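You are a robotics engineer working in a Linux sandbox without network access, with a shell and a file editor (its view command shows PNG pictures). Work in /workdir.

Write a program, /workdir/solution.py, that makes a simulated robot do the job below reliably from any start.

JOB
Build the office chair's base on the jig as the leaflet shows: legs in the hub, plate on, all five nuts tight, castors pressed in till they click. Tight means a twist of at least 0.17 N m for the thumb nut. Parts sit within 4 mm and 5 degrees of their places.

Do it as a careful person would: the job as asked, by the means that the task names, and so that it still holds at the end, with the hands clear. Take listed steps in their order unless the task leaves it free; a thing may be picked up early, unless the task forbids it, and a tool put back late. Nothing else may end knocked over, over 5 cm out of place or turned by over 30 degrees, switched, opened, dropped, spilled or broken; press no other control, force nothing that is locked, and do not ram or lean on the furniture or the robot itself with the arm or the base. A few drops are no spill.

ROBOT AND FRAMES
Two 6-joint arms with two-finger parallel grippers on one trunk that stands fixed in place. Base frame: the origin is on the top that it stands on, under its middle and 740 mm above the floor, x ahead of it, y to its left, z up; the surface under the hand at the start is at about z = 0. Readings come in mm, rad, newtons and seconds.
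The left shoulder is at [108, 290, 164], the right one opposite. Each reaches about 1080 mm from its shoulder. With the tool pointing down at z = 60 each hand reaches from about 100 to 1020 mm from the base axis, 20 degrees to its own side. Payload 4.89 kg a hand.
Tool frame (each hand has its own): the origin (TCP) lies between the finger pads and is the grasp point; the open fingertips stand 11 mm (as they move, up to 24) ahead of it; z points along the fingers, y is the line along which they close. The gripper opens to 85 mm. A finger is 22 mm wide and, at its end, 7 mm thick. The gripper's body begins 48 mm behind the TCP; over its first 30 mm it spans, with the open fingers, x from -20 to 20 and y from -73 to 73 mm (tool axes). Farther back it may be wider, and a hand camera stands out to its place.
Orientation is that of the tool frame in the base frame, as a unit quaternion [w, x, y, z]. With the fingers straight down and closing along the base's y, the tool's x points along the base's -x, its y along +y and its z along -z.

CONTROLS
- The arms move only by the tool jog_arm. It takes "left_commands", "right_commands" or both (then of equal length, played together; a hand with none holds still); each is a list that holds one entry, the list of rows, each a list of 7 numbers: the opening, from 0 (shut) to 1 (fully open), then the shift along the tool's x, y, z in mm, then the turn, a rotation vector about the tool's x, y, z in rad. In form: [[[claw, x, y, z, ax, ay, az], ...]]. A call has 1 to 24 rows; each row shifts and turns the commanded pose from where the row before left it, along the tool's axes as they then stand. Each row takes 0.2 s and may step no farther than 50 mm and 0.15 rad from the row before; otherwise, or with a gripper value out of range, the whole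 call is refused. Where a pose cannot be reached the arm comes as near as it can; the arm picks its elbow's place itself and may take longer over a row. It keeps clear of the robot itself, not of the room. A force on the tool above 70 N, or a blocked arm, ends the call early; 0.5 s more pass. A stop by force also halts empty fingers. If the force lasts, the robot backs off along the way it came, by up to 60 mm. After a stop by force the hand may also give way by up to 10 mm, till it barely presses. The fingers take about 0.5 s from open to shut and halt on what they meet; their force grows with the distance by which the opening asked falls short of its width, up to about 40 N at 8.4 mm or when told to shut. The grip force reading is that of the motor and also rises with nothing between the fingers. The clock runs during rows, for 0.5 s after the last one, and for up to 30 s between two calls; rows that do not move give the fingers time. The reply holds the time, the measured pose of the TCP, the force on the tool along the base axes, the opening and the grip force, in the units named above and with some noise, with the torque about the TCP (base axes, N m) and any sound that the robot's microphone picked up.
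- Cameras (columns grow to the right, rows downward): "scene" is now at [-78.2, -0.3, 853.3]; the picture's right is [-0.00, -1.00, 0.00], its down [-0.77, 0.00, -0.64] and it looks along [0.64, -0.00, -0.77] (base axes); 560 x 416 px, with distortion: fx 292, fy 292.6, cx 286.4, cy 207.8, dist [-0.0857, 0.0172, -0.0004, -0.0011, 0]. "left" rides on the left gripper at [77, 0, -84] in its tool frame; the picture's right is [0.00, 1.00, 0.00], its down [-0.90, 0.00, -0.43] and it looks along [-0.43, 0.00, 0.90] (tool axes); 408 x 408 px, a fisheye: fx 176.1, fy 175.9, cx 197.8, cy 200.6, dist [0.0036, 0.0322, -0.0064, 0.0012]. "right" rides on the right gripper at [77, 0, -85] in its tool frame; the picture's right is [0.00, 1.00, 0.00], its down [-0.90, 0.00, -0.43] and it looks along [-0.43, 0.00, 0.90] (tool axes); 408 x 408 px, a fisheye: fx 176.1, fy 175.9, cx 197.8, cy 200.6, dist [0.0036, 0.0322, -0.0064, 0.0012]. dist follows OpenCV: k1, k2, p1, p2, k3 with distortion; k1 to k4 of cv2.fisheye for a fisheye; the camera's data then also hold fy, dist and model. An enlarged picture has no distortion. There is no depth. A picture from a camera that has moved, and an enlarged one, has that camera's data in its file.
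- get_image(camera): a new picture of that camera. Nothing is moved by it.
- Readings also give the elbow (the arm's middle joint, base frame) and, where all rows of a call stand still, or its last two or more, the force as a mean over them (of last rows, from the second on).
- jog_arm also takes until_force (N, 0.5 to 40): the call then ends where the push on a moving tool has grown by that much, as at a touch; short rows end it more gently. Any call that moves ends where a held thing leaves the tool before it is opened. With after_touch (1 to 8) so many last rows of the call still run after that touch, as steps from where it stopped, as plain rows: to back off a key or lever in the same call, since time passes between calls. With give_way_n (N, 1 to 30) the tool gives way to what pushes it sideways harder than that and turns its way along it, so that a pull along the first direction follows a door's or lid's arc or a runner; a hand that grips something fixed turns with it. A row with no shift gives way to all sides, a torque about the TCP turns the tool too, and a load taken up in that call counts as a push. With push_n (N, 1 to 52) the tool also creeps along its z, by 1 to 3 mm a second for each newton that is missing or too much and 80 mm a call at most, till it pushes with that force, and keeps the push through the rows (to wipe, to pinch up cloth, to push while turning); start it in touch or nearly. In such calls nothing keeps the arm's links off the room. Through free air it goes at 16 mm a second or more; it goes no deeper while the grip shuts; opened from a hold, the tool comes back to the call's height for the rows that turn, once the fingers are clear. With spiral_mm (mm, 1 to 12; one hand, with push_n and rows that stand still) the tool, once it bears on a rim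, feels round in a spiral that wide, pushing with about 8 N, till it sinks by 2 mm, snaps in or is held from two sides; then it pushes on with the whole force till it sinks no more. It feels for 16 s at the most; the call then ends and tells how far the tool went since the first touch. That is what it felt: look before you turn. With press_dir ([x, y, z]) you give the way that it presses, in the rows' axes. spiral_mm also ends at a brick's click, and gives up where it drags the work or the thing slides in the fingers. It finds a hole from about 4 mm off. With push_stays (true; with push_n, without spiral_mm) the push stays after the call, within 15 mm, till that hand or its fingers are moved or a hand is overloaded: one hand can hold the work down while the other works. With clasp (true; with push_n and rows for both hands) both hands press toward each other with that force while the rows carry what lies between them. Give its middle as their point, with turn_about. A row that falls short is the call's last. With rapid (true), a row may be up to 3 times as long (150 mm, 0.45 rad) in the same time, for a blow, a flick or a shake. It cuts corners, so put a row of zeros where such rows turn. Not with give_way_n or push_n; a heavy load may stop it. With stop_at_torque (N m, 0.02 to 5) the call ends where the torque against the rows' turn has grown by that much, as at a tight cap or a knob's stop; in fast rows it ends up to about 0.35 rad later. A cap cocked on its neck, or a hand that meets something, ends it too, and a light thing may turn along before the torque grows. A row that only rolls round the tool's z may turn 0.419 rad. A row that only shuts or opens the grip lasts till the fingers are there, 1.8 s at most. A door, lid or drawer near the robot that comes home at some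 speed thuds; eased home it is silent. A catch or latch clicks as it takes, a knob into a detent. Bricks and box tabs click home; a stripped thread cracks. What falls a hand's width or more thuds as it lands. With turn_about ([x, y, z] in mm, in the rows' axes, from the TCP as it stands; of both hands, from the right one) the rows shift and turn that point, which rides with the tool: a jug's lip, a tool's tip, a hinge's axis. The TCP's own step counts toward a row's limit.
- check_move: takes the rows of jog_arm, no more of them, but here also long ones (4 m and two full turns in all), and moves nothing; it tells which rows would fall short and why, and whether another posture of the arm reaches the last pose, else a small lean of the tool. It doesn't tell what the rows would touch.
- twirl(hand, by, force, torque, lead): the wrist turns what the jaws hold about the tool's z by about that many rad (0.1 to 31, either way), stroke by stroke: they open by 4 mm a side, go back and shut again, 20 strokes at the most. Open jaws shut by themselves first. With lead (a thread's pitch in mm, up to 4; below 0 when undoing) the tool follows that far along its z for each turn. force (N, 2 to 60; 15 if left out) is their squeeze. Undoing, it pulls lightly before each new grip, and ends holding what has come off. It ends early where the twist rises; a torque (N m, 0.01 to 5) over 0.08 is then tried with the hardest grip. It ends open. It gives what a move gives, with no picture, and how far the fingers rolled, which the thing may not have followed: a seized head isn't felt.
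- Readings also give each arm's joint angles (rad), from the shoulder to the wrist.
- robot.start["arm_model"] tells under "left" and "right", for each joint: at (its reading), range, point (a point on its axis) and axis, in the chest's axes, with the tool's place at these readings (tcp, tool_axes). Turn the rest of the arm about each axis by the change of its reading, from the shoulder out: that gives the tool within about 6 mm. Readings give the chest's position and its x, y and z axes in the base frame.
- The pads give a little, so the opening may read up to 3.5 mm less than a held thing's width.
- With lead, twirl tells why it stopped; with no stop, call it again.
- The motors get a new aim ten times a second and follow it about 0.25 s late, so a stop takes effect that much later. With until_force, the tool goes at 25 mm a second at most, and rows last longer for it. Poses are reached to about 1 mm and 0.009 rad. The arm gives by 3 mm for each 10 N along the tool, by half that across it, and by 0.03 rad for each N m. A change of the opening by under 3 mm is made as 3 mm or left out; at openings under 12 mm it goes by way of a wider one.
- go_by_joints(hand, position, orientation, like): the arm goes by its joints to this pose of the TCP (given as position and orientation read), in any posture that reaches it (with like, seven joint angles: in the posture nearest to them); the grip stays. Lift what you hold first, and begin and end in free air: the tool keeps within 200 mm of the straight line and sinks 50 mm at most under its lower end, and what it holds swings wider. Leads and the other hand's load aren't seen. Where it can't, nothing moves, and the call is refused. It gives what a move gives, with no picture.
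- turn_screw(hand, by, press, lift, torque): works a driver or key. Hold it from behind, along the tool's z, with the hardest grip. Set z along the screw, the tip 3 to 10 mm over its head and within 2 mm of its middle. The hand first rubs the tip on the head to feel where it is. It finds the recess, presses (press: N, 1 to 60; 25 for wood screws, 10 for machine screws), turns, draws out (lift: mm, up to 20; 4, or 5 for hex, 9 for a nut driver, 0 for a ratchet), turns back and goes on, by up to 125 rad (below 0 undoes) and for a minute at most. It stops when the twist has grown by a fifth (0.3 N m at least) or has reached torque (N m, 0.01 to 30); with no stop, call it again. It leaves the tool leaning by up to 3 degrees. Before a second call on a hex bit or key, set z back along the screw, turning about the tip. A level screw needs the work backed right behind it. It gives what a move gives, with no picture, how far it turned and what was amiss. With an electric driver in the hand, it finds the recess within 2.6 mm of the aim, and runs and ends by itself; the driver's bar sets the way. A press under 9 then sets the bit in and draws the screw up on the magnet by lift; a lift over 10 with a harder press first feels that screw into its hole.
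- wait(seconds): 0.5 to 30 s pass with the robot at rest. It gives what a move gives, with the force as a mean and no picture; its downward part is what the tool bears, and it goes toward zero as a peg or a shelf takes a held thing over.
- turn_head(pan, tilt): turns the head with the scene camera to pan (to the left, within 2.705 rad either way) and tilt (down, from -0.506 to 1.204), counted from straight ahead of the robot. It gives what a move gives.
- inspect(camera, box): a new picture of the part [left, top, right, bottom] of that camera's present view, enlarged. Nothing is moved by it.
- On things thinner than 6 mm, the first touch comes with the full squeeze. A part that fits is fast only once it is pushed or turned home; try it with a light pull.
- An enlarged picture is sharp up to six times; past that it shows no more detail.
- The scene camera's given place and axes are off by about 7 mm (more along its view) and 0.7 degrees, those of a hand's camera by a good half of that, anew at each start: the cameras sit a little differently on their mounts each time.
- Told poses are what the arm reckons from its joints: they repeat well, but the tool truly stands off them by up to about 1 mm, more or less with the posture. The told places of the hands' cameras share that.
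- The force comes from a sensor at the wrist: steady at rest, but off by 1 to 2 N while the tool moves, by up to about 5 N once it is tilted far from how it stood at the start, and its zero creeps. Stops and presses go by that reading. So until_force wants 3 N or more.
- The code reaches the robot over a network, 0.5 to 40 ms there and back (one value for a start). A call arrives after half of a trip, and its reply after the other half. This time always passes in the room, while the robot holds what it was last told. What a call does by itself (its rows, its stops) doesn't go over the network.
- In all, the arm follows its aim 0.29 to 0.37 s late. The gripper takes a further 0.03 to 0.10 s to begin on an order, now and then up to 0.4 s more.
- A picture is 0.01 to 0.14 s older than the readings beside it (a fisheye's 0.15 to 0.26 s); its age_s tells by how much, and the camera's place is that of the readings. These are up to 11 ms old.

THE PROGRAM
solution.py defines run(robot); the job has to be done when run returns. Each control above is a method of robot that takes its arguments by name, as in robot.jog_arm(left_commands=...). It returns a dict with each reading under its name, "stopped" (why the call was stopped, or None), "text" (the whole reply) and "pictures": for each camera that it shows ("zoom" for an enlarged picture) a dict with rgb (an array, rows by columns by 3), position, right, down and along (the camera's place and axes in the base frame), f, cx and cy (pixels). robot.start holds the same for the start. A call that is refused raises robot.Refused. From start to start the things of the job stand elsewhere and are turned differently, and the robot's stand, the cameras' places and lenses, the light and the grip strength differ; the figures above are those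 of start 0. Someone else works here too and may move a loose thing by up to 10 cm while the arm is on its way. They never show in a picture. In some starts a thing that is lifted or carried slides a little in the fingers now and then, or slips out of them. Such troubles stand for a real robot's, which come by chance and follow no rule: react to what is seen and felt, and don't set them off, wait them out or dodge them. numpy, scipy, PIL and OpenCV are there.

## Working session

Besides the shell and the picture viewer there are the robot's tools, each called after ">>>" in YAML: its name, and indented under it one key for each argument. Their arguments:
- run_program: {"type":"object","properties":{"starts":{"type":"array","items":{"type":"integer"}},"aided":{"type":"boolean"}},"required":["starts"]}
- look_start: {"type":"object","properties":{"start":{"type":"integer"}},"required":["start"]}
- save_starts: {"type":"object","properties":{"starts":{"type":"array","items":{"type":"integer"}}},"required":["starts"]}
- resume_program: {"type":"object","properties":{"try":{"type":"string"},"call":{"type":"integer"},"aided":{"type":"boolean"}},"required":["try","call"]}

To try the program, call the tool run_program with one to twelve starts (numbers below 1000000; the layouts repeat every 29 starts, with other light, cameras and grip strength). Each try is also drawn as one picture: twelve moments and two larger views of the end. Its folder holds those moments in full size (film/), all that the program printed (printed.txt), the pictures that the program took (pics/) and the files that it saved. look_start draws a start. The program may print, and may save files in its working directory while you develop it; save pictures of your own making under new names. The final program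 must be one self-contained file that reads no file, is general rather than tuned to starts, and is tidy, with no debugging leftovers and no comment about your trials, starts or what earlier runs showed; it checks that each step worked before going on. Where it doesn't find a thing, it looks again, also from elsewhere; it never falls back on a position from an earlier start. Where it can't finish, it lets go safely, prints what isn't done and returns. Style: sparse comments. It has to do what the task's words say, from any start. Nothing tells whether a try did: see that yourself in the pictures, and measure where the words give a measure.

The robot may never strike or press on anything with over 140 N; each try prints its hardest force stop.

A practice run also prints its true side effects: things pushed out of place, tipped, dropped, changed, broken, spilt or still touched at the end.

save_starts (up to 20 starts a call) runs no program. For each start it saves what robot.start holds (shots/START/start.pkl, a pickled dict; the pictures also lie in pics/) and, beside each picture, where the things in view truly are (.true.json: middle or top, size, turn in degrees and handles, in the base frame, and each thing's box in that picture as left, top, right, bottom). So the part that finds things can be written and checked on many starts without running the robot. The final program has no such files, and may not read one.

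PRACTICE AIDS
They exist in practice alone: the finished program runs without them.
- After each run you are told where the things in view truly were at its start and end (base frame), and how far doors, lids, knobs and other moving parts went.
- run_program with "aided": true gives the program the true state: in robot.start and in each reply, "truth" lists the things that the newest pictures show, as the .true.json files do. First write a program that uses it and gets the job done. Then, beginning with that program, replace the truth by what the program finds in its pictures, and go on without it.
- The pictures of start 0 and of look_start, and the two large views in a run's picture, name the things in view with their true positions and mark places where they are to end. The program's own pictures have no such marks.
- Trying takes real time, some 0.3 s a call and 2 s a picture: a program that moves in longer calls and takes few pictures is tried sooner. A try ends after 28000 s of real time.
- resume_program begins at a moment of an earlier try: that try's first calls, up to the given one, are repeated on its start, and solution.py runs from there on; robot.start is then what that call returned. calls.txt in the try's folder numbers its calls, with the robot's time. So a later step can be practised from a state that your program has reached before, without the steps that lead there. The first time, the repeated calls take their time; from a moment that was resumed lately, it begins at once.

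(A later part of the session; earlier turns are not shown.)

```bash
cd /workdir/dev; ls; wc -l src/*.py; cat e50.py; cat hooks.py
```

```text
build.py
cal.py
cal10L.npy
cal10R.npy
castlog.py
e1.py
e10.py
e11.py
e12.py
e13.py
e14.py
e2.py
e3.py
e30.py
e31.py
e4.py
e40.py
e41.py
e42.py
e43.py
e5.py
e50.py
e6.py
e7.py
e8.py
e9.py
ed.py
f1.py
f2.py
f3.py
geo.py
hooks.py
leaflets.pkl
leglog.py
lf.py
lib.py
mk_layouts.py
mont.py
notwirl.py
nutlog.py
o1.txt
o2.txt
reclog.py
s1.py
s2.py
s3.py
s4.py
s5.py
shapes_fit.py
sideposes.pkl
src
src_v1
src_v2
src_v3
src_v4
src_v5
src_v6
src_v7
src_v8
t1.py
t10.py
t11.py
t12.py
t13.py
t14.py
t15.py
t16.py
t17.py
t18.py
t19.py
t2.py
t20.py
t21.py
t22.py
t23.py
t24.py
t25.py
t26.py
t27.py
t28.py
t29.py
t3.py
t30.py
t31.py
t32.py
t33.py
t34.py
t35.py
t36.py
t37.py
t38.py
t39.py
t4.py
t40.py
t41.py
t42.py
t43.py
t5.py
t50.py
t51.py
t52.py
t53.py
t54.py
t55.py
t6.py
t7.py
t8.py
t9.py
x0.py
x1.py
x2.py
x3.py
x4.py
x5.py
   81 src/a_geometry.py
  103 src/b_shapes.py
  134 src/c_models.py
  198 src/d_vision.py
  309 src/e_arm.py
  260 src/f_bench.py
  143 src/g_grasps.py
  632 src/h_job.py
 1860 total
# drops loads at random points of their way
import os
DROP = dict(rng=None, left=0)
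DROPS = {LEG: 0.45, PLATE: 0.5, NUT: 0.0, CASTOR: 0.0}
_travel = Arm.travel
def travel(self, goal):
    if DROP['rng'] is None: DROP['rng'] = np.random.default_rng(int(self.bench.robot.start['pictures']['scene']['rgb'].sum()) + SEED)
    rng = DROP['rng']
    if self.load is not None and self.load.shape in DROPS and apart(self.aim, goal)[0] > 60 and sys._getframe(1).f_code.co_name == 'hover' and DROP['left'] > 0 and rng.random() < DROPS[self.load.shape]:
        DROP['left'] -= 1
        self.other.make_way(); P = self.route(goal); k = int(rng.choice([rng.uniform(0, .3), rng.uniform(0, 1), rng.uniform(.7, 1)]) * len(P))
        P = [self.aim, *P]; rows = [[self.claw if i < k else 1.0, *map(float, untwist(inv(a) @ b))] for i, (a, b) in enumerate(zip(P, P[1:]))][:k + 2]
        rows += [[1.0] + [0.0] * 6] * 3
        for part in (rows[:max(0, len(rows) - 48)], rows[-48:-24], rows[-24:]):
            if part: self.bench.call('jog_arm', **{self.side + '_commands': [part]})
        self.aim = self.pose; self.line(shift(z=30) @ self.aim); self.grip(0)
        print(f'DROP {name(self.load)} #{NCALL[0]} at', self.pose[:3, 3])
        raise Trouble('dropped on purpose')
    return _travel(self, goal)
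Arm.travel = travel
_att2 = Job.attempt
def attempt2(self, label, *a):
    DROP['left'] = 1
    return _att2(self, label, *a)
Job.attempt = attempt2
logged(Hands, 'drag', lambda j, arm, tool, step: f'{arm.side} {show(tool)} {step}')
SEED = 0
STOP = 'thumb nut 1'


# ---- dev hooks
import pickle, time, base64, zlib, sys, traceback
np.set_printoptions(precision=1, suppress=True, linewidth=220)
import builtins, warnings
warnings.simplefilter('ignore')
LOG = open('log.txt', 'w')
def print(*a, **k):
    builtins.print(*a, file=LOG, flush=True)
    if not str(a[0]).startswith((' ', '==')): builtins.print(*a)
_call = Bench.call
NCALL = [0]
VERBOSE = [False]
DEG = np.array([1, 1, 1, 57.3, 57.3, 57.3])
T0 = time.time()
def call(self, control, **a):
    try: r = _call(self, control, **a)
    finally: NCALL[0] += 1
    if r.get('stopped') or r.get('heard') or 'push_n' in a or control == 'twirl' or VERBOSE[0] and control not in ('inspect', 'get_image'):
        side = 'left' if ('left_commands' in a or a.get('hand') == 'left' or a.get('camera') == 'left') else 'right'
        extra = [l[:150] for l in r['text'].split('\n') if not l.startswith(('left_', 'right_', 'chest', 'head', 'time:', 'truth', 'left joints allow', 'right joints allow'))]
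        extra = [l.replace('the force on the tool changed by as much as was asked', 'TOUCH').split('; the commanded')[0] for l in extra]
        g = self.reading
        print(f"    #{NCALL[0]} t={r['time']} {control} {({k: v for k, v in a.items() if 'commands' not in k and k != 'press_dir'})} p={g[side+'_position']} F={g[side+'_ft_force']} w={g[side+'_gripper_width']} g={g[side+'_grasp_force']} {extra}")
    return r
Bench.call = call
_pic = Picture.__init__
def pinit(self, data, mount, balls):
    _pic(self, data, mount, balls); self.n = NCALL[0]
    d = dict(data); d['rgb'] = cv2.imencode('.jpg', d['rgb'], [cv2.IMWRITE_JPEG_QUALITY, 98])[1]
    pickle.dump((d, mount, balls), open(f'p{NCALL[0]:04d}.pkl', 'wb'))
Picture.__init__ = pinit
NAMES = {LEG: 'leg', PLATE: 'plate', NUT: 'nut', CASTOR: 'castor'}
ALLN = {**NAMES, HUB: 'hub', LEAFLET: 'leaflet', JIG: 'jig'}
def show(T): return f"{T[:3,3]} ypr {Rotation.from_matrix(T[:3,:3]).as_euler('ZYX', degrees=True)}"
def checkpoint(j, label):
    b = j.bench; parts = [t for t in b.things if t.shape in NAMES]
    st = dict(hub=b.hub.pose, leaflet=b.leaflet.pose, home=j.leaflet_home, left=len(j.steps), mounts=[a.mount for a in b.arms], n=NCALL[0],
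              lenses={h: (b.lenses[h]['cx'], b.lenses[h]['cy'], b.lenses[h]['f']) for h in ('left', 'right')},
              things=[(NAMES[t.shape], t.pose, t.loose) for t in parts],
              dislikes=[(a.side, NAMES[s], k, j.dislikes[a, g]) for a in b.arms for s in NAMES for k, g in enumerate(GRASPS[s]) if j.dislikes[a, g]],
              arms=[(a.claw, a.aim, parts.index(a.load) if a.load in parts else None, a.hold) for a in b.arms])
    pickle.dump(st, open(f'cp_{label}.pkl', 'wb'))
def restore(j):
    b = j.bench; st = pickle.loads(zlib.decompress(base64.b64decode(STATE))); NCALL[0] = st['n']; shapes = {v: k for k, v in NAMES.items()}
    b.set_hub(st['hub']); b.leaflet.pose = st['leaflet']; j.leaflet_home = st['home']; del j.steps[:len(j.steps) - st['left']]
    ts = [Thing(shapes[n], T, l) for n, T, l in st['things']]; b.things += ts
    b.lenses = {h: dict(cx=c[0], cy=c[1], f=c[2], rgb=range(408)) for h, c in st['lenses'].items()}
    for side, s, k, v in st['dislikes']: j.dislikes[getattr(b, side), GRASPS[shapes[s]][k]] = v
    for a, m, (claw, aim, load, hold) in zip(b.arms, st['mounts'], st['arms']):
        a.mount, a.claw, a.aim, a.hold = m, claw, aim, hold; a.load = None if load is None else ts[load]
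        if a.load: a.grasp = Grasp(inv(hold), a.width, 0)
BENCH = [None]
def near(shape, pose):
    c = carry(pose, shape.centre); ts = [t for t in BENCH[0].reading.get('truth', []) if ALLN.get(shape, '?') in t['name']]
    if not ts: return ''
    t = min(ts, key=lambda t: norm(t['centre'] - c))
    return f"| est-true {c - t['centre']} yaw {t['yaw']} tilt {t['tilt']}"
_rec = Bench.recognise
def rec(self, kind, point, pictures, scenery):
    t0 = time.time(); r = _rec(self, kind, point, pictures, scenery); pose, share, ev = r
    print('    recognise', kind.name, [p.n for p in pictures], '->', show(pose), f'{share:.2f} {ev:.0f}', near(kind.shape, pose), f'{time.time()-t0:.1f}s'); return r
Bench.recognise = rec
_fit = fit
def fit(shape, pose, pictures, *a, **k):
    r = _fit(shape, pose, pictures, *a, **k); f = sys._getframe(1)
    while f.f_code.co_name in ('<listcomp>', '<genexpr>', 'likeliest'): f = f.f_back
    who = f.f_code.co_name
    if who in ('check_seats', 'fitted', 'study', 'glance', 'measure_hold', 'hover', 'tighten', 'find_leaflet', 'calibrate', 'confirm'):
        step = untwist(inv(pose) @ r.pose) * DEG; step[:3] = carry(r.pose, shape.centre) - carry(pose, shape.centre)
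        print('   ', who, ALLN[shape], [p.n for p in pictures], step, f'{r.share:.2f} {r.evidence:.0f}', near(shape, r.pose) if shape in NAMES else show(r.pose) if who != 'hover' else '')
    return r
def logged(cls, method, text=lambda *a: '', after=None):
    f = getattr(cls, method)
    def g(*a, **k):
        print(f'  {method} #{NCALL[0]}', text(*a)); r = f(*a, **k)
        if after: print('   ->', after(r, *a))
        return r
    setattr(cls, method, g)
def about_move(j):
    m = j.move
    return '' if m is None else f'cost {m.cost:.1f} w {m.grasp.width} g {show(m.grasp.pose)} to {"table" if m.place.base is None else "seat"} {show(m.place.pose)}'
logged(Hands, 'take', lambda j, arm, thing, grasp: f'{arm.side} {name(thing)} at {thing.centre} {about_move(j)}', lambda r, j, arm, *a: f'width {arm.width}')
logged(Hands, 'insert', after=lambda r, j, arm, place: f'depth {untwist(inv(place.pose) @ arm.pose @ arm.hold) * DEG}')
for m in ('start_thread', 'set_down', 'press_home', 'tighten', 'slide_leaflet'): logged(Hands, m)
logged(Job, 'lay_down')
logged(Hands, 'look_at', lambda j, p, d: f'{p} {d}')
logged(Job, 'put_aside', lambda j, t: f'{name(t)} {t.centre}')
logged(Job, 'make_room', lambda j, m, *a: f'cost {m.cost:.1f}')
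_attempt = Job.attempt
def attempt(self, label, *a):
    checkpoint(self, label.replace(' ', '')); b = self.bench
    print(f'== {label} call {NCALL[0]} t={b.reading["time"]} real {time.time()-T0:.0f} missing', [b.missing(k) for k in KINDS.values()], flush=True)
    if STOP and label.startswith(STOP): return False
    return _attempt(self, label, *a)
Job.attempt = attempt
_init = Job.__init__
def init(self, robot):
    _init(self, robot); BENCH[0] = self.bench
    if STATE: restore(self)
Job.__init__ = init
STOP = None
logged(Hands, 'swivel', after=lambda r, j, arm, place: f'{r} F {arm.read("ft_force")} T {arm.read("ft_torque")}')
_weigh = Arm.weigh
def weigh(self):
    r = _weigh(self); print(f'    weigh #{NCALL[0]} p={self.read("position")} F={self.read("ft_force")}'); return r
Arm.weigh = weigh
_grip = Arm.grip
def grip(self, width):
    _grip(self, width)
    if width == 0: print(f'    grip #{NCALL[0]} w={self.width} F={self.read("ft_force")} T={self.read("ft_torque")}')
Arm.grip = grip
for _m in ('recover', 'get_bearings', 'fit_leg', 'fit_plate', 'fit_nut', 'fit_castor', 'tidy_up'):
    def _wrap(f):
        def g(*a, **k):
            try: return f(*a, **k)
            except Trouble: raise
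            except Exception: print('NUMERIC', traceback.format_exc()); raise
        return g
    setattr(Job, _m, _wrap(getattr(Job, _m)))
```

```bash
cd /workdir/dev; cat src/h_job.py
```

```text
# ---------------------------------------------------------------- handling

# entry: the height over its seat at which a part first meets it; play: the height from which it may be let go;
# focus, radius: what to look at while it is held; twins: turns of it that look nearly alike
Joint = namedtuple("Joint", "entry play focus radius twins", defaults=[[np.eye(4)]])
JOINTS = {LEG: Joint(39, 3.5, (60, 0, -15), 85), PLATE: Joint(10, 3.5, (0, 0, -5), 90), CASTOR: Joint(22, 10, (8, 0, 10), 68),
          NUT: Joint(2, 5, (0, 0, 0), 50, [turn("z", angle) for angle in (0, -15, 15)])}
THREAD = 5.3
TORQUE = 0.26
PULL = 7.0
SEARCH = [(0, 0)] * 2 + [(radius, angle) for radius in (2.5, 4.5) for angle in range(0, 360, 60)]


def name(thing):
    return KINDS[thing.shape].name if thing.shape in KINDS else "leaflet"


def offset(shape, pose, goal):
    """How far a part is from home, measured at the mouth of its seat."""
    mouth = JOINTS[shape].focus[0], 0, 0
    return mouth - carry(inv(pose) @ goal, mouth)


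def entered(shape, pose, goal):
    x, y, z = offset(shape, pose, goal)
    return np.hypot(x, y) < 6 and -7 < z < JOINTS[shape].entry - 4 + 0.3 * lean(pose) and apart(pose, goal)[1] < 22


def seated(shape, pose, goal):
    step, play = untwist(inv(goal) @ pose), JOINTS[shape].play
    return norm(step[:2]) < play and -7 < step[2] < play and np.degrees(norm(step[3:])) < 5 + 200 / shape.radius


class Hands:
    """Looks at, takes, fits and lets go of single things."""

    def __init__(self, robot):
        self.bench = Bench(robot)

    def look_at(self, point, distance):
        """Surveys the bench around a point with whichever camera gets there."""
        nearer = self.bench.nearer_arm(point)
        for arm in (nearer, nearer.other):
            if arm.regard(point, distance):
                return self.bench.survey(arm)

    def study(self, arm, thing):
        """Measures a loose thing from two sides; tells whether it is still there."""
        bench, kind = self.bench, KINDS[thing.shape]
        arm = next((arm for arm in (arm, arm.other) if arm.regard(thing.centre, kind.distance)), None)
        if arm is None:
            raise Trouble(f"no camera can be brought to the {kind.name}")
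        bench.survey(arm)
        if thing not in bench.things:
            return False
        pictures = [arm.picture(thing.centre, thing.shape.radius + 12)]
        if arm.regard(thing.centre, kind.distance, 30, unlike=pictures[0].eye):
            pictures.append(arm.picture(thing.centre, thing.shape.radius + 12))
        scenery = bench.around(thing)
        thing.pose, share, evidence = likeliest([fit(thing.shape, thing.pose, pictures, (5, 5, 3, 5, 5, 10), scenery=scenery),
                                                 bench.recognise(kind, thing.centre, pictures, scenery)])
        if share < SURE or evidence < kind.evidence * np.sqrt(len(pictures)):
            bench.things.remove(thing)
        elif thing.shape is CASTOR:
            self.stand_up(thing)
        return thing in bench.things

    def stand_up(self, castor):
        """A castor whose axle is where a socket would hold it stands upright in that socket."""
        for fifth in FIFTHS:
            socket = self.bench.hub.pose @ fifth @ SOCKET
            pose = socket @ turn("z", heading(inv(socket) @ castor.pose))
            offset = carry(castor.pose, AXLE) - carry(pose, AXLE)
            if norm(offset) < 10 and lean(castor.pose) < 20:
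                castor.pose = shift(*offset) @ pose

    def glance(self, arm, thing, slack=(1.5, 1.5, 0.1, 0.3, 0.3, 1)):
        """Measures the thing in one picture, with this slack across and along the line of sight; tells whether it is there."""
        picture, scenery = arm.picture(thing.centre, thing.shape.radius + 12), self.bench.around(thing)
        sight = frame(thing.centre, Rotation.align_vectors([unit(thing.centre - picture.eye)], [[0, 0, 1]])[0].as_matrix())
        found = fit(thing.shape, thing.pose, [picture], slack, (3, 1.5, 0.8), scenery, sight)
        if found.share < 0.6:
            found = likeliest([found] + [fit(thing.shape, thing.pose @ twin, [picture], np.maximum(slack, (4, 4, 1, 2, 2, 5)),
                                             (7, 5, 3, 1.5, 0.8), scenery, sight) for twin in JOINTS[thing.shape].twins])
        if found.share >= SURE:
            thing.pose = found.pose
        return found.share >= SURE

    def approach(self, arm, thing, grasp):
        """Brings the open fingers round the thing, after a last look at where it is."""
        arm.claw, tool = (grasp.width + PLAY) / 85, thing.pose @ grasp.pose
        arm.travel(tool @ shift(z=-BACK))
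        if thing.shape in KINDS and not self.glance(arm, thing):
            raise Trouble(f"the {name(thing)} is no longer where it was")
        if arm.line(frame((thing.pose @ grasp.pose)[:3, 3], tool[:3, :3]), stride=5, rest=1, until_force=8):
            arm.back_off()
            raise Trouble(f"the fingers met something by the {name(thing)}")

    def take(self, arm, thing, grasp):
        self.approach(arm, thing, grasp)
        arm.grip(0)
        arm.load, arm.hold, arm.grasp = thing, inv(grasp.pose), grasp
        if thing.shape in KINDS and abs(arm.width - grasp.width) > 5:
            arm.let_go()
            raise Trouble(f"the fingers did not close well on the {name(thing)}")

    def lift(self, arm):
        """Raises the load, after drawing it out from under whatever overhangs it."""
        things, load = without(self.bench.things, arm.load), placed(arm.hold, arm.load.shape.skin())
        start = shift(z=3) @ arm.aim
        asides = [turn("z", angle) @ shift(way) @ turn("z", -angle) for way in (15, 30, 50) for angle in range(0, 360, 30)]
        ways = [[*between(start, aside @ start, np.linspace(0, 1, 6)), *(shift(z=z) @ aside @ start for z in np.linspace(7, BACK - 3, 6))]
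                for aside in [np.eye(4), *asides]]
        way = next((way for way in ways if arm.clearance(np.array(way), arm.width, things, load, most=5.0).min() > -2), ways[0])
        if (way is not ways[0] and arm.jog(way[:6], until_force=14) or arm.line(way[-1], stride=5, until_force=14)) and arm.holding:
            thing = arm.let_go()
            raise Trouble(f"the {name(thing)} is caught")
        arm.check_load()

    def measure_hold(self, arm):
        """Finds how the part sits in the fingers, where it may have slid; gives the picture."""
        arm.check_load()
        thing, joint, tool = arm.load, JOINTS[arm.load.shape], arm.pose
        if thing.shape is CASTOR and arm.width < arm.grasp.width - 1.7:
            raise Trouble("the castor has rolled between the fingers")
        picture = arm.picture(carry(tool @ arm.hold, joint.focus), joint.radius)
        pads = tool @ shift(z=fingertip(arm.width) - 12)

        def fitted(pose, slack):
            return likeliest(fit(thing.shape, pose @ twin, [picture], (1.5, 0.8, *slack), (3, 1.5, 0.8), pivot=pads) for twin in joint.twins)

        found = fitted(tool @ arm.hold, (0.5, 1, 0.3, 5) if thing.shape is NUT else (1.5, 1, thing.shape.radius / 50, 1.5))
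        if found.share < 0.65:
            slid = [pads @ shift(x, 0, z) @ turn("y", angle) @ inv(pads) @ tool @ arm.hold
                    for x, z, angle in itertools.product(range(-18, 19, 3), range(-9, 25, 3), range(-24, 25, 4))]
            slid = likeliest(fitted(pose, (1.5, 3, 4, 3)) for pose in search(thing.shape, slid, [picture], 0, 2.5))
            found = slid if slid.share > found.share + 0.12 else found
        if found.share < 0.4:
            raise Trouble(f"the {name(thing)} does not show clearly in the fingers")
        spun = heading(inv(tool @ arm.hold) @ found.pose) if thing.shape is NUT else 0
        thing.pose = found.pose @ turn("z", -spun)
        arm.hold = inv(tool) @ thing.pose
        return picture

    def hover(self, arm, place, height):
        """Holds the part over the place; gives the place as the hand's camera sees it."""
        for _ in range(3):
            before = arm.hold
            arm.travel(shift(z=height) @ place.pose @ inv(arm.hold))
            picture = self.measure_hold(arm)
            if np.max(np.divide(apart(before, arm.hold), (5, 6))) < 1:
                break
            grasp = Grasp(inv(arm.hold), arm.width, 0)
            if awkwardness(arm, [place.pose], [grasp], without(self.bench.things, arm.load)).min() == np.inf:
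                raise Trouble(f"the {name(arm.load)} has slid too far in the fingers")
        base = place.base
        if base is None:
            return place.pose
        scenery = [thing for thing in self.bench.around() if thing.shape is not base.shape]
        pose, _, evidence = fit(base.shape, base.pose, [picture], (1.5, 1.5, 0.1, 0.05, 0.05, 0.3), (3, 1.5, 0.8), scenery,
                                shift(*carry(place.pose, JOINTS[arm.load.shape].focus)))
        return pose @ inv(base.pose) @ place.pose if evidence > 15 else place.pose

    def set_down(self, arm, place):
        goal = self.hover(arm, place, 30) @ inv(arm.hold)
        arm.line(shift(z=-8) @ goal, stride=3, until_force=4)

    def insert(self, arm, place):
        """Lowers the held part into its seat; feels for the way in where it bears on the rim, and squares it where it jams."""
        shape, goal = arm.load.shape, place.pose
        entry, play, *_ = JOINTS[shape]

        def height():
            arm.check_load()
            return offset(shape, arm.pose @ arm.hold, goal)[2]

        inside = entered(shape, arm.pose @ arm.hold, goal)
        for _ in range(4):
            if inside:
                arm.line(goal @ shift(*offset(shape, arm.pose @ arm.hold, goal)) @ inv(arm.hold), stride=2, until_force=15)
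            else:
                goal = self.hover(arm, place, entry + 16)
                arm.line(shift(z=entry + 5) @ goal @ inv(arm.hold), rest=1)
            arm.line(shift(z=-3 - height()) @ arm.aim, stride=2.5, until_force=5)
            if height() > play:
                arm.press(10, spiral_mm=4)
                self.measure_hold(arm)
            if height() <= play or self.bench.clicked:
                return
            inside = entered(shape, arm.pose @ arm.hold, goal)
            if not inside:
                arm.line(shift(z=entry + 16 - height()) @ arm.aim, stride=5)
        if inside:
            arm.let_go()
        raise Trouble(f"the {KINDS[shape].name} does not go into its seat")

    def carry_to(self, arm, thing, grasp, place):
        self.take(arm, thing, grasp)
        self.bench.clicked = False
        if place.base is None:
            self.lift(arm)
            self.set_down(arm, place)
        elif thing.shape is NUT:
            self.lift(arm)
            self.start_thread(arm, place)
        elif not (thing.shape is CASTOR and self.swivel(arm, place)):
            if not entered(thing.shape, thing.pose, place.pose):
                self.lift(arm)
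            self.insert(arm, place)
        arm.let_go()
        if self.bench.clicked and thing.shape is CASTOR and place.base is not None:
            thing.loose = False
            raise Trouble("the castor has clicked in early")

    def swivel(self, arm, place):
        """Turns the held castor to the place, if it stands in that socket already and the hand has room."""
        pose, things = arm.aim @ arm.hold, without(self.bench.things, arm.load)
        angle = heading(inv(pose) @ place.pose)
        for whole in (angle, angle - 360 * np.sign(angle)) * bool(seated(CASTOR, pose @ turn("z", angle), place.pose)):
            turns = about(pose[:3, 3], (turn("z", part) for part in np.linspace(0, whole, int(abs(whole) / 7) + 2)))
            poses = np.array(turns) @ arm.aim
            if abs(np.diff(arm.solve(poses)[0], axis=0)).max() < 0.4 and arm.clearance(poses, arm.width, things).min() > 1:
                arm.jog(poses[1:], rest=1, give_way_n=4)
                return True
        return False

    def holds_fast(self, arm, free):
        """Tries the part that the hand presses on with a light pull; free is what the hand weighed before."""
        arm.line(shift(z=PULL) @ arm.aim, stride=1.5)
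        fast = arm.weigh() < free - 2.5
        if fast:
            arm.line(shift(z=-PULL / 2) @ arm.aim, rest=1)
        return fast

    def start_thread(self, arm, place):
        """Turns the held nut back and forth under a light push, here and round about, until the thread has caught."""
        things = without(self.bench.things, arm.load)
        for radius, angle in SEARCH:
            goal = self.hover(arm, place, 18)
            arm.line(shift(*carry(turn("z", angle), (radius, 0, 6))) @ goal @ inv(arm.hold))
            free = arm.weigh()
            arm.line(shift(z=-10) @ arm.aim, stride=1, until_force=3)
            nut = arm.aim @ arm.hold
            for pace in (6, 4, 2):
                poses = np.array([nut @ turn("z", pace * k) @ inv(arm.hold) for k in (1, 2, 1, 0, -1, -2, -3)])
                if arm.clearance(np.vstack([poses, poses[-1:] @ shift(z=-BACK / 2)]), arm.width + PLAY, things).min() > 0:
                    break
            arm.press(6, poses)
            arm.check_load()
            if self.holds_fast(arm, free):
                return
            arm.line(shift(z=12) @ arm.aim)
        raise Trouble("the thumb nut does not catch the thread")

    def press_home(self, arm):
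        """Presses the held castor ever harder, until it has clicked or the fingers slip; tells whether it is fast."""
        bench, top, free = self.bench, arm.pose[2, 3], arm.weigh()
        for force in range(16, 53, 4):
            arm.press(force)
            if bench.clicked or arm.pose[2, 3] < top - 15:
                break
        arm.press(2)
        return bench.clicked or self.holds_fast(arm, free)

    def twirl(self, arm, angle):
        """Turns the nut between the fingers until it resists or has made this angle; gives why it stopped."""
        rolled, stopped = 0.0, None
        while not stopped and rolled < abs(angle) - 1:
            reply = self.bench.call("twirl", hand=arm.side, by=float(np.sign(angle) * min(31, abs(angle) - rolled)),
                                    lead=float(np.sign(angle)), torque=TORQUE if angle > 0 else 2 * TORQUE)
            rolled, stopped = rolled + max(abs(reply.get("fingers rolled", 0)), 1), reply["stopped"]
        arm.aim = arm.pose
        arm.grip(24 + PLAY)
        arm.back_off()
        return stopped or ""

    def tighten(self, nut, seat):
        """Runs the nut down its stud to the torque, and sees that it has come down on the plate."""
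        bench = self.bench
        nut.pose = seat @ shift(z=np.clip((inv(seat) @ nut.pose)[2, 3], 0, THREAD)) @ turn("z", heading(inv(seat) @ nut.pose))
        grasps = [grasp for grasp in GRASPS[NUT] if lean(grasp.pose) > 179 and grasp.cost < 1]
        costs = [awkwardness(arm, [nut.pose], grasps, without(bench.things, nut))[0]
                 + norm(arm.solve(nut.pose @ np.array([grasp.pose for grasp in grasps]))[0] - arm.joints, axis=1) / 4
< truncated lines 286-367 >
...e
        for x, y in ((-30, -400), (-20, 170), (-200, 380), (100, 400)):
            self.look_at(carry(bench.jig.pose, (x, y, 0)), 380)
        self.look_for(KINDS.values(), carry(bench.jig.pose, (0, -400 if bench.missing(LEGS) else 400, 0)))

    def look_for(self, kinds, point):
        """Goes over the table, outward from a point, until no part of these kinds is missing."""
        bench = self.bench
        spots = sorted(carry(bench.jig.pose, box((-330, -90, 150), range(-480, 481, 240), [0])), key=lambda spot: norm(spot - point))
        while spots and any(bench.missing(kind) for kind in kinds):
            self.look_at(spots.pop(0), 340)

    def fit_leg(self, fifth):
        self.mount(LEGS, [Place(self.bench.hub.pose @ fifth, self.bench.hub)]).loose = False

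    def fit_plate(self):
        self.mount(PLATES, [Place(self.bench.hub.pose @ fifth, self.bench.hub) for fifth in FIFTHS]).loose = False

    def fit_nut(self, fifth):
        hub = self.bench.hub.pose
        seat = hub @ fifth @ STUD @ shift(z=3)
        nut = self.mount(NUTS, [Place(seat @ shift(z=THREAD) @ turn("z", angle), Thing(PLATE, hub)) for angle in range(0, 360, 15)])
        self.tighten(nut, seat)
        nut.loose = False

    def fit_castor(self, fifth):
        """The wheels trail outward as the leaflet draws them, unless no arm can set them so."""
        bench, leg = self.bench, Thing(LEG, self.bench.hub.pose @ fifth)
        if any(thing.shape is CASTOR and not thing.loose and apart(thing.pose, leg.pose @ SOCKET)[0] < 30 for thing in bench.things):
            return
        castor = self.mount(CASTORS, [Place(leg.pose @ SOCKET @ turn("z", angle), leg, SWIVEL_COST * (angle != 0))
                                      for angle in range(0, 360, 30)])
        # A grip on the wheels' flat faces squares the castor up, and it presses hardest.
        others = Counter({(arm, grasp): 10 for arm in bench.arms for grasp in GRASPS[CASTOR] if grasp.width != FLATS})
        seat = Place(castor.pose)
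        self.move = cost, _, arm, grasp, _ = plan(bench.arms, bench.things, [castor], [seat], [], self.dislikes + others)
        if cost == np.inf:
            raise Trouble("no hand gets at the castor to press it")
        # Pinched aslant by one wheel, it turns a little under the push; the hand leads by as much.
        lead = -14 * grasp.pose[1, 2] * grasp.pose[0, 1] * grasp.pose[2, 1]
        self.take(arm, castor, Grasp(turn("z", lead) @ grasp.pose, grasp.width, grasp.cost))
        clicked = self.press_home(arm)
        arm.let_go()
        castor.pose, castor.loose, bench.clicked = seat.pose, not clicked, False
        if not clicked:
            self.dislikes += others
            raise Trouble("the castor did not click")

    def mount(self, kind, goals):
        """Brings a part of this kind to one of the goals, by as many moves as that takes."""
        for _ in range(10):
            move = self.next_move(kind, goals)
            if move is None:
                continue
            _, thing, arm, grasp, place = self.move = move
            final = any(place is goal for goal in goals)
            if not (final and seated(kind.shape, thing.pose, place.pose)):
                self.carry_to(arm, thing, grasp, place)
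                if not final:
                    continue
                seen = self.glance(arm, thing, (3, 3, 1.5, 1.5, 1.5, 20 if kind is NUTS else 3))
                place = min(goals, key=lambda goal: apart(goal.pose, thing.pose)[1])
                if not (seen and seated(kind.shape, thing.pose, place.pose)):
                    raise Trouble(f"the {kind.name} does not lie in its seat")
            thing.pose = shift(*(thing.centre - carry(place.pose, thing.shape.centre))) @ place.pose
            return thing
        raise Trouble(f"no {kind.name} could be brought to its seat")

    def next_move(self, kind, goals):
        """A move of a freshly measured part; None where the bench had to be changed or seen anew first."""
        bench, future = self.bench, Thing(kind.shape, goals[0].pose)
        hindering = [thing for thing in bench.loose() if self.crowds(thing, future)]
        hindering += [thing for thing in bench.loose() if thing not in hindering and self.shuts_in(thing, future)]
        parts = [thing for thing in hindering if thing.shape is kind.shape][:1] or bench.loose(kind)
        if not parts:
            self.look_for([kind], goals[0].pose[:3, 3])
            if not bench.loose(kind):
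                raise Trouble(f"a {kind.name} is missing")
            return None
        for thing in hindering:
            if thing not in parts:
                return self.put_aside(thing)
        move = self.best_move(bench.things, parts, goals)
        if move.cost > 2.5 * REGRASP_COST and self.make_room(move, parts, goals):
            return None
        if move.cost == np.inf:
            parts = [thing for thing in parts if thing in bench.things and self.study(bench.nearer_arm(thing.centre), thing)]
            if parts and self.best_move(bench.things, parts, goals).cost == np.inf:
                self.draw_free(parts)
            return None
        if not self.study(move.arm, move.thing):
            return None
        there = [goal for goal in goals if seated(kind.shape, move.thing.pose, goal.pose) and goal.cost < move.cost + 1]
        move = self.best_move(bench.things, [move.thing], there or goals)
        return move if move.cost < np.inf else None

    def best_move(self, things, parts, goals):
        move = plan(self.bench.arms, things, parts, goals, [], self.dislikes)
        if move.cost < REGRASP_COST + 2:
            return move
        stops = self.open_places(parts[0], parts[0].centre, on_board=parts[0].shape is NUT) + self.free_seats(parts, goals[0])
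        return plan(self.bench.arms, things, parts, goals, stops, self.dislikes)

    def crowds(self, thing, other):
        """Whether the thing is in the other's way or under it."""
        return min(gap(placed(shift(z=z) @ thing.pose, thing.shape.skin()), [other]).min() for z in (0, 15, 30, 45)) < 6

    def shuts_in(self, thing, other):
        """Whether the thing would be much harder to take with the other beside it."""
        if gap(placed(thing.pose, thing.shape.skin()), [other], 130).min() > 120:
            return False
        grasps, fixed = GRASPS[thing.shape], [each for each in self.bench.things if not each.loose]
        now, later = (min(np.min(awkwardness(arm, [thing.pose], grasps, things) + [grasp.cost for grasp in grasps])
                          for arm in self.bench.arms) for things in (fixed, [*fixed, other]))
        return later > max(now + 3, 6)

    def open_places(self, thing, near, at_need=None, on_board=False):
        """Ways to lay the thing steadily, or at need with this side up, on the open table or on the board between the legs."""
        bench, radius = self.bench, thing.shape.radius
        things = bench.around(thing) + [Thing(LEG, bench.hub.pose @ fifth) for fifth in FIFTHS]
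        points = carry(bench.jig.pose, box(np.arange(radius - 195, 265 - radius, 25), np.arange(radius - 560, 610 - radius, 25), [0]))
        room = np.min([gap(np.c_[points + (0, 0, z), 0 * points[:, 0]], things, radius + 70) for z in (6, 40, 75)], axis=0) - radius
        spots = []
        for spacing, k in itertools.product((180, 45), np.argsort(norm(points - near, axis=1) / 15 - room)):
            if len(spots) < 3 and room[k] > 10 and all(norm(points[k] - spot) > spacing for spot in spots):
                spots.append(points[k])
        for fifth in FIFTHS * on_board:
            point = carry(bench.jig.pose @ fifth, (-170, 0, 12))
            if all(norm(other.centre - point) > other.shape.radius + radius + 20 for other in without(bench.loose(), thing)):
                spots.append(point)
        kind = KINDS[thing.shape]
        rests = [resting(thing.shape, up) for up in kind.ups[:kind.steady]]
        rests = [(rest, (carry(rest, thing.shape.centre)[2] / 60) ** 2) for rest in rests]
        if at_need is not None:
            rests.append((resting(thing.shape, at_need), 8))
        return [Place(shift(*spot) @ turn("z", angle) @ rest, cost=0.3 * rank + cost)
                for rank, spot in enumerate(spots) for rest, cost in rests for angle in range(0, 360, 30 if kind is LEGS else 60)]

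    def free_seats(self, parts, goal):
        """Seats in which a leg or a castor can be taken anew; in the goal's own socket a castor has only to be swivelled."""
        bench, shape = self.bench, parts[0].shape
        others = [thing for thing in bench.things if thing.shape in KINDS and [thing] != parts]
        legs = [Thing(LEG, bench.hub.pose @ fifth) for fifth in FIFTHS]
        if shape is LEG:
            return [Place(leg.pose, bench.hub, 2.0) for leg in legs
                    if not any(self.crowds(thing, leg) if thing.loose else norm(thing.centre - leg.centre) < 30 for thing in others)]
        return [Place(leg.pose @ SOCKET @ turn("z", angle), leg, -2.0 if apart(leg.pose @ SOCKET, goal.pose)[0] < 30 else 2.0)
                for leg in legs for angle in range(0, 360, 30)
                if shape is CASTOR and all(apart(thing.pose, leg.pose @ SOCKET)[0] > 30 for thing in others)]

    def put_aside(self, thing):
        bench = self.bench
        if self.study(bench.nearer_arm(thing.centre), thing):
            places = self.open_places(thing, thing.centre, thing.pose[2, :3])
            move = plan(bench.arms, bench.things, [thing], places, [], self.dislikes) if places else None
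            if move is None or move.cost == np.inf:
                return self.draw_free([thing])
            self.move = move
            self.carry_to(move.arm, thing, move.grasp, move.place)

    def draw_free(self, parts):
        """Drags one of these parts, which no grasp fits, into the open."""
        bench = self.bench
        drag, thing = max(((best_drag(bench, thing), thing) for thing in parts), key=lambda pair: pair[0].gain)
        if not drag.gain:
            raise Trouble(f"no hand gets at the {name(thing)}")
        self.drag(*drag[1:])
        thing.pose = shift(*drag.step) @ thing.pose
        self.study(drag.arm, thing)

    def in_the_way(self, goal):
        """The things that the leaflet would run into if it were slid to the goal."""
        leaflet = self.bench.leaflet
        swept = placed(between(leaflet.pose, goal, np.linspace(0, 1, 12)), np.c_[LEAFLET.edges[:, :3], 0 * LEAFLET.edges[:, 0]])
        return [thing for thing in self.bench.around(leaflet)
                if gap(swept.reshape(-1, 4), [thing]).min() < min(5, gap(swept[0], [thing]).min() - 1)]

    def move_leaflet(self, goal):
        for thing in self.in_the_way(goal):
            if thing in self.bench.loose():
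                self.put_aside(thing)
        self.slide_leaflet(goal)

    def make_room(self, move, parts, goals):
        """Slides the leaflet aside or moves a neighbour away where that makes the job much easier."""
        bench = self.bench
        others = without(bench.things, bench.leaflet)
        least, best, best_pose = self.best_move(others, parts, goals).cost, move.cost - REGRASP_COST, None
        for x, y in sorted(itertools.product((0, -25), range(-200, 201, 40)), key=lambda step: abs(step[1]) - 9 * step[0]):
            if best < least + 2 or least == np.inf or x and best_pose is not None:
                break
            pose = shift(*bench.jig.pose[:3, :2] @ (x, y)) @ self.leaflet_home
            met = self.in_the_way(pose)
            if all(thing.loose for thing in met) and self.leaflet_move(pose).cost < np.inf:
                cost = self.best_move([*others, Thing(LEAFLET, pose)], parts, goals).cost + 3 * len(met)
                if cost < best - 1:
                    best, best_pose = cost, pose
        if best_pose is not None:
            self.move_leaflet(best_pose)
            return True
        if move.cost == np.inf:
            points = np.array([goals[0].pose[:3, 3], *(part.centre for part in parts)])
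            neighbours = [thing for thing in bench.loose() if thing not in parts]
            for thing in sorted(neighbours, key=lambda thing: norm(points - thing.centre, axis=1).min())[:4]:
                if self.best_move(without(bench.things, thing), parts, goals).cost < np.inf:
                    self.put_aside(thing)
                    return True
        return False

    def lay_down(self, arm):
        """Lays what the hand holds on an open place, or lowers it where it is if it gets to none."""
        places = self.open_places(arm.load, carry(arm.mirror, (650, -400, 0)), -arm.hold[2, :3])
        costs = awkwardness(arm, [place.pose for place in places], [Grasp(inv(arm.hold), arm.width, 0)],
                            without(self.bench.things, arm.load))[:, 0] + [place.cost for place in places]
        with contextlib.suppress(Trouble):
            if costs.min() < np.inf and not arm.line(shift(z=25) @ arm.aim, stride=5, until_force=14):
                arm.travel(shift(z=35) @ places[np.argmin(costs)].pose @ inv(arm.hold))
        if arm.holding:
            arm.line(shift(z=-arm.aim[2, 3]) @ arm.aim, stride=3, until_force=4)
            arm.let_go()

    def recover(self):
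        """Empties the hands and looks again at where the trouble was."""
        bench, move, self.move = self.bench, self.move, None
        for arm in bench.arms:
            if arm.load is not None and not arm.load.loose:
                arm.let_go()
            elif arm.holding:
                self.lay_down(arm)
            if arm.load is not None:
                bench.things.remove(arm.load)
                arm.load = None
        if move:
            self.dislikes[move.arm, move.grasp] += 2
            point = move.arm.pose[:3, 3] * (1, 1, 0)
            self.look_at(point, 340)
            self.look_for([kind for kind in KINDS.values() if kind.shape is move.thing.shape], point)

    def attempt(self, label, action, *arguments):
        for _ in range(ATTEMPTS):
            try:
                self.recover()
                action(*arguments)
                self.dislikes, self.move = Counter(), None
                return True
            except (Trouble, ValueError, IndexError, cv2.error) as trouble:
                print(f"{label}: {trouble}")
        return False

    def tidy_up(self):
        bench = self.bench
        if self.leaflet_home is not None and apart(bench.leaflet.pose, self.leaflet_home)[0] > 15:
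            self.move_leaflet(self.leaflet_home)
        for arm in bench.arms:
            arm.claw = 1.0
            arm.make_way()


def run(robot):
    job = Job(robot)
    steps = job.steps
    while steps and job.attempt(*steps[0]):
        steps.pop(0)
    if not job.attempt("tidying up", job.tidy_up):
        steps.append(("tidying up",))
    print("Not done: " + ", ".join(step[0] for step in steps) if steps else "The base is built.")
```

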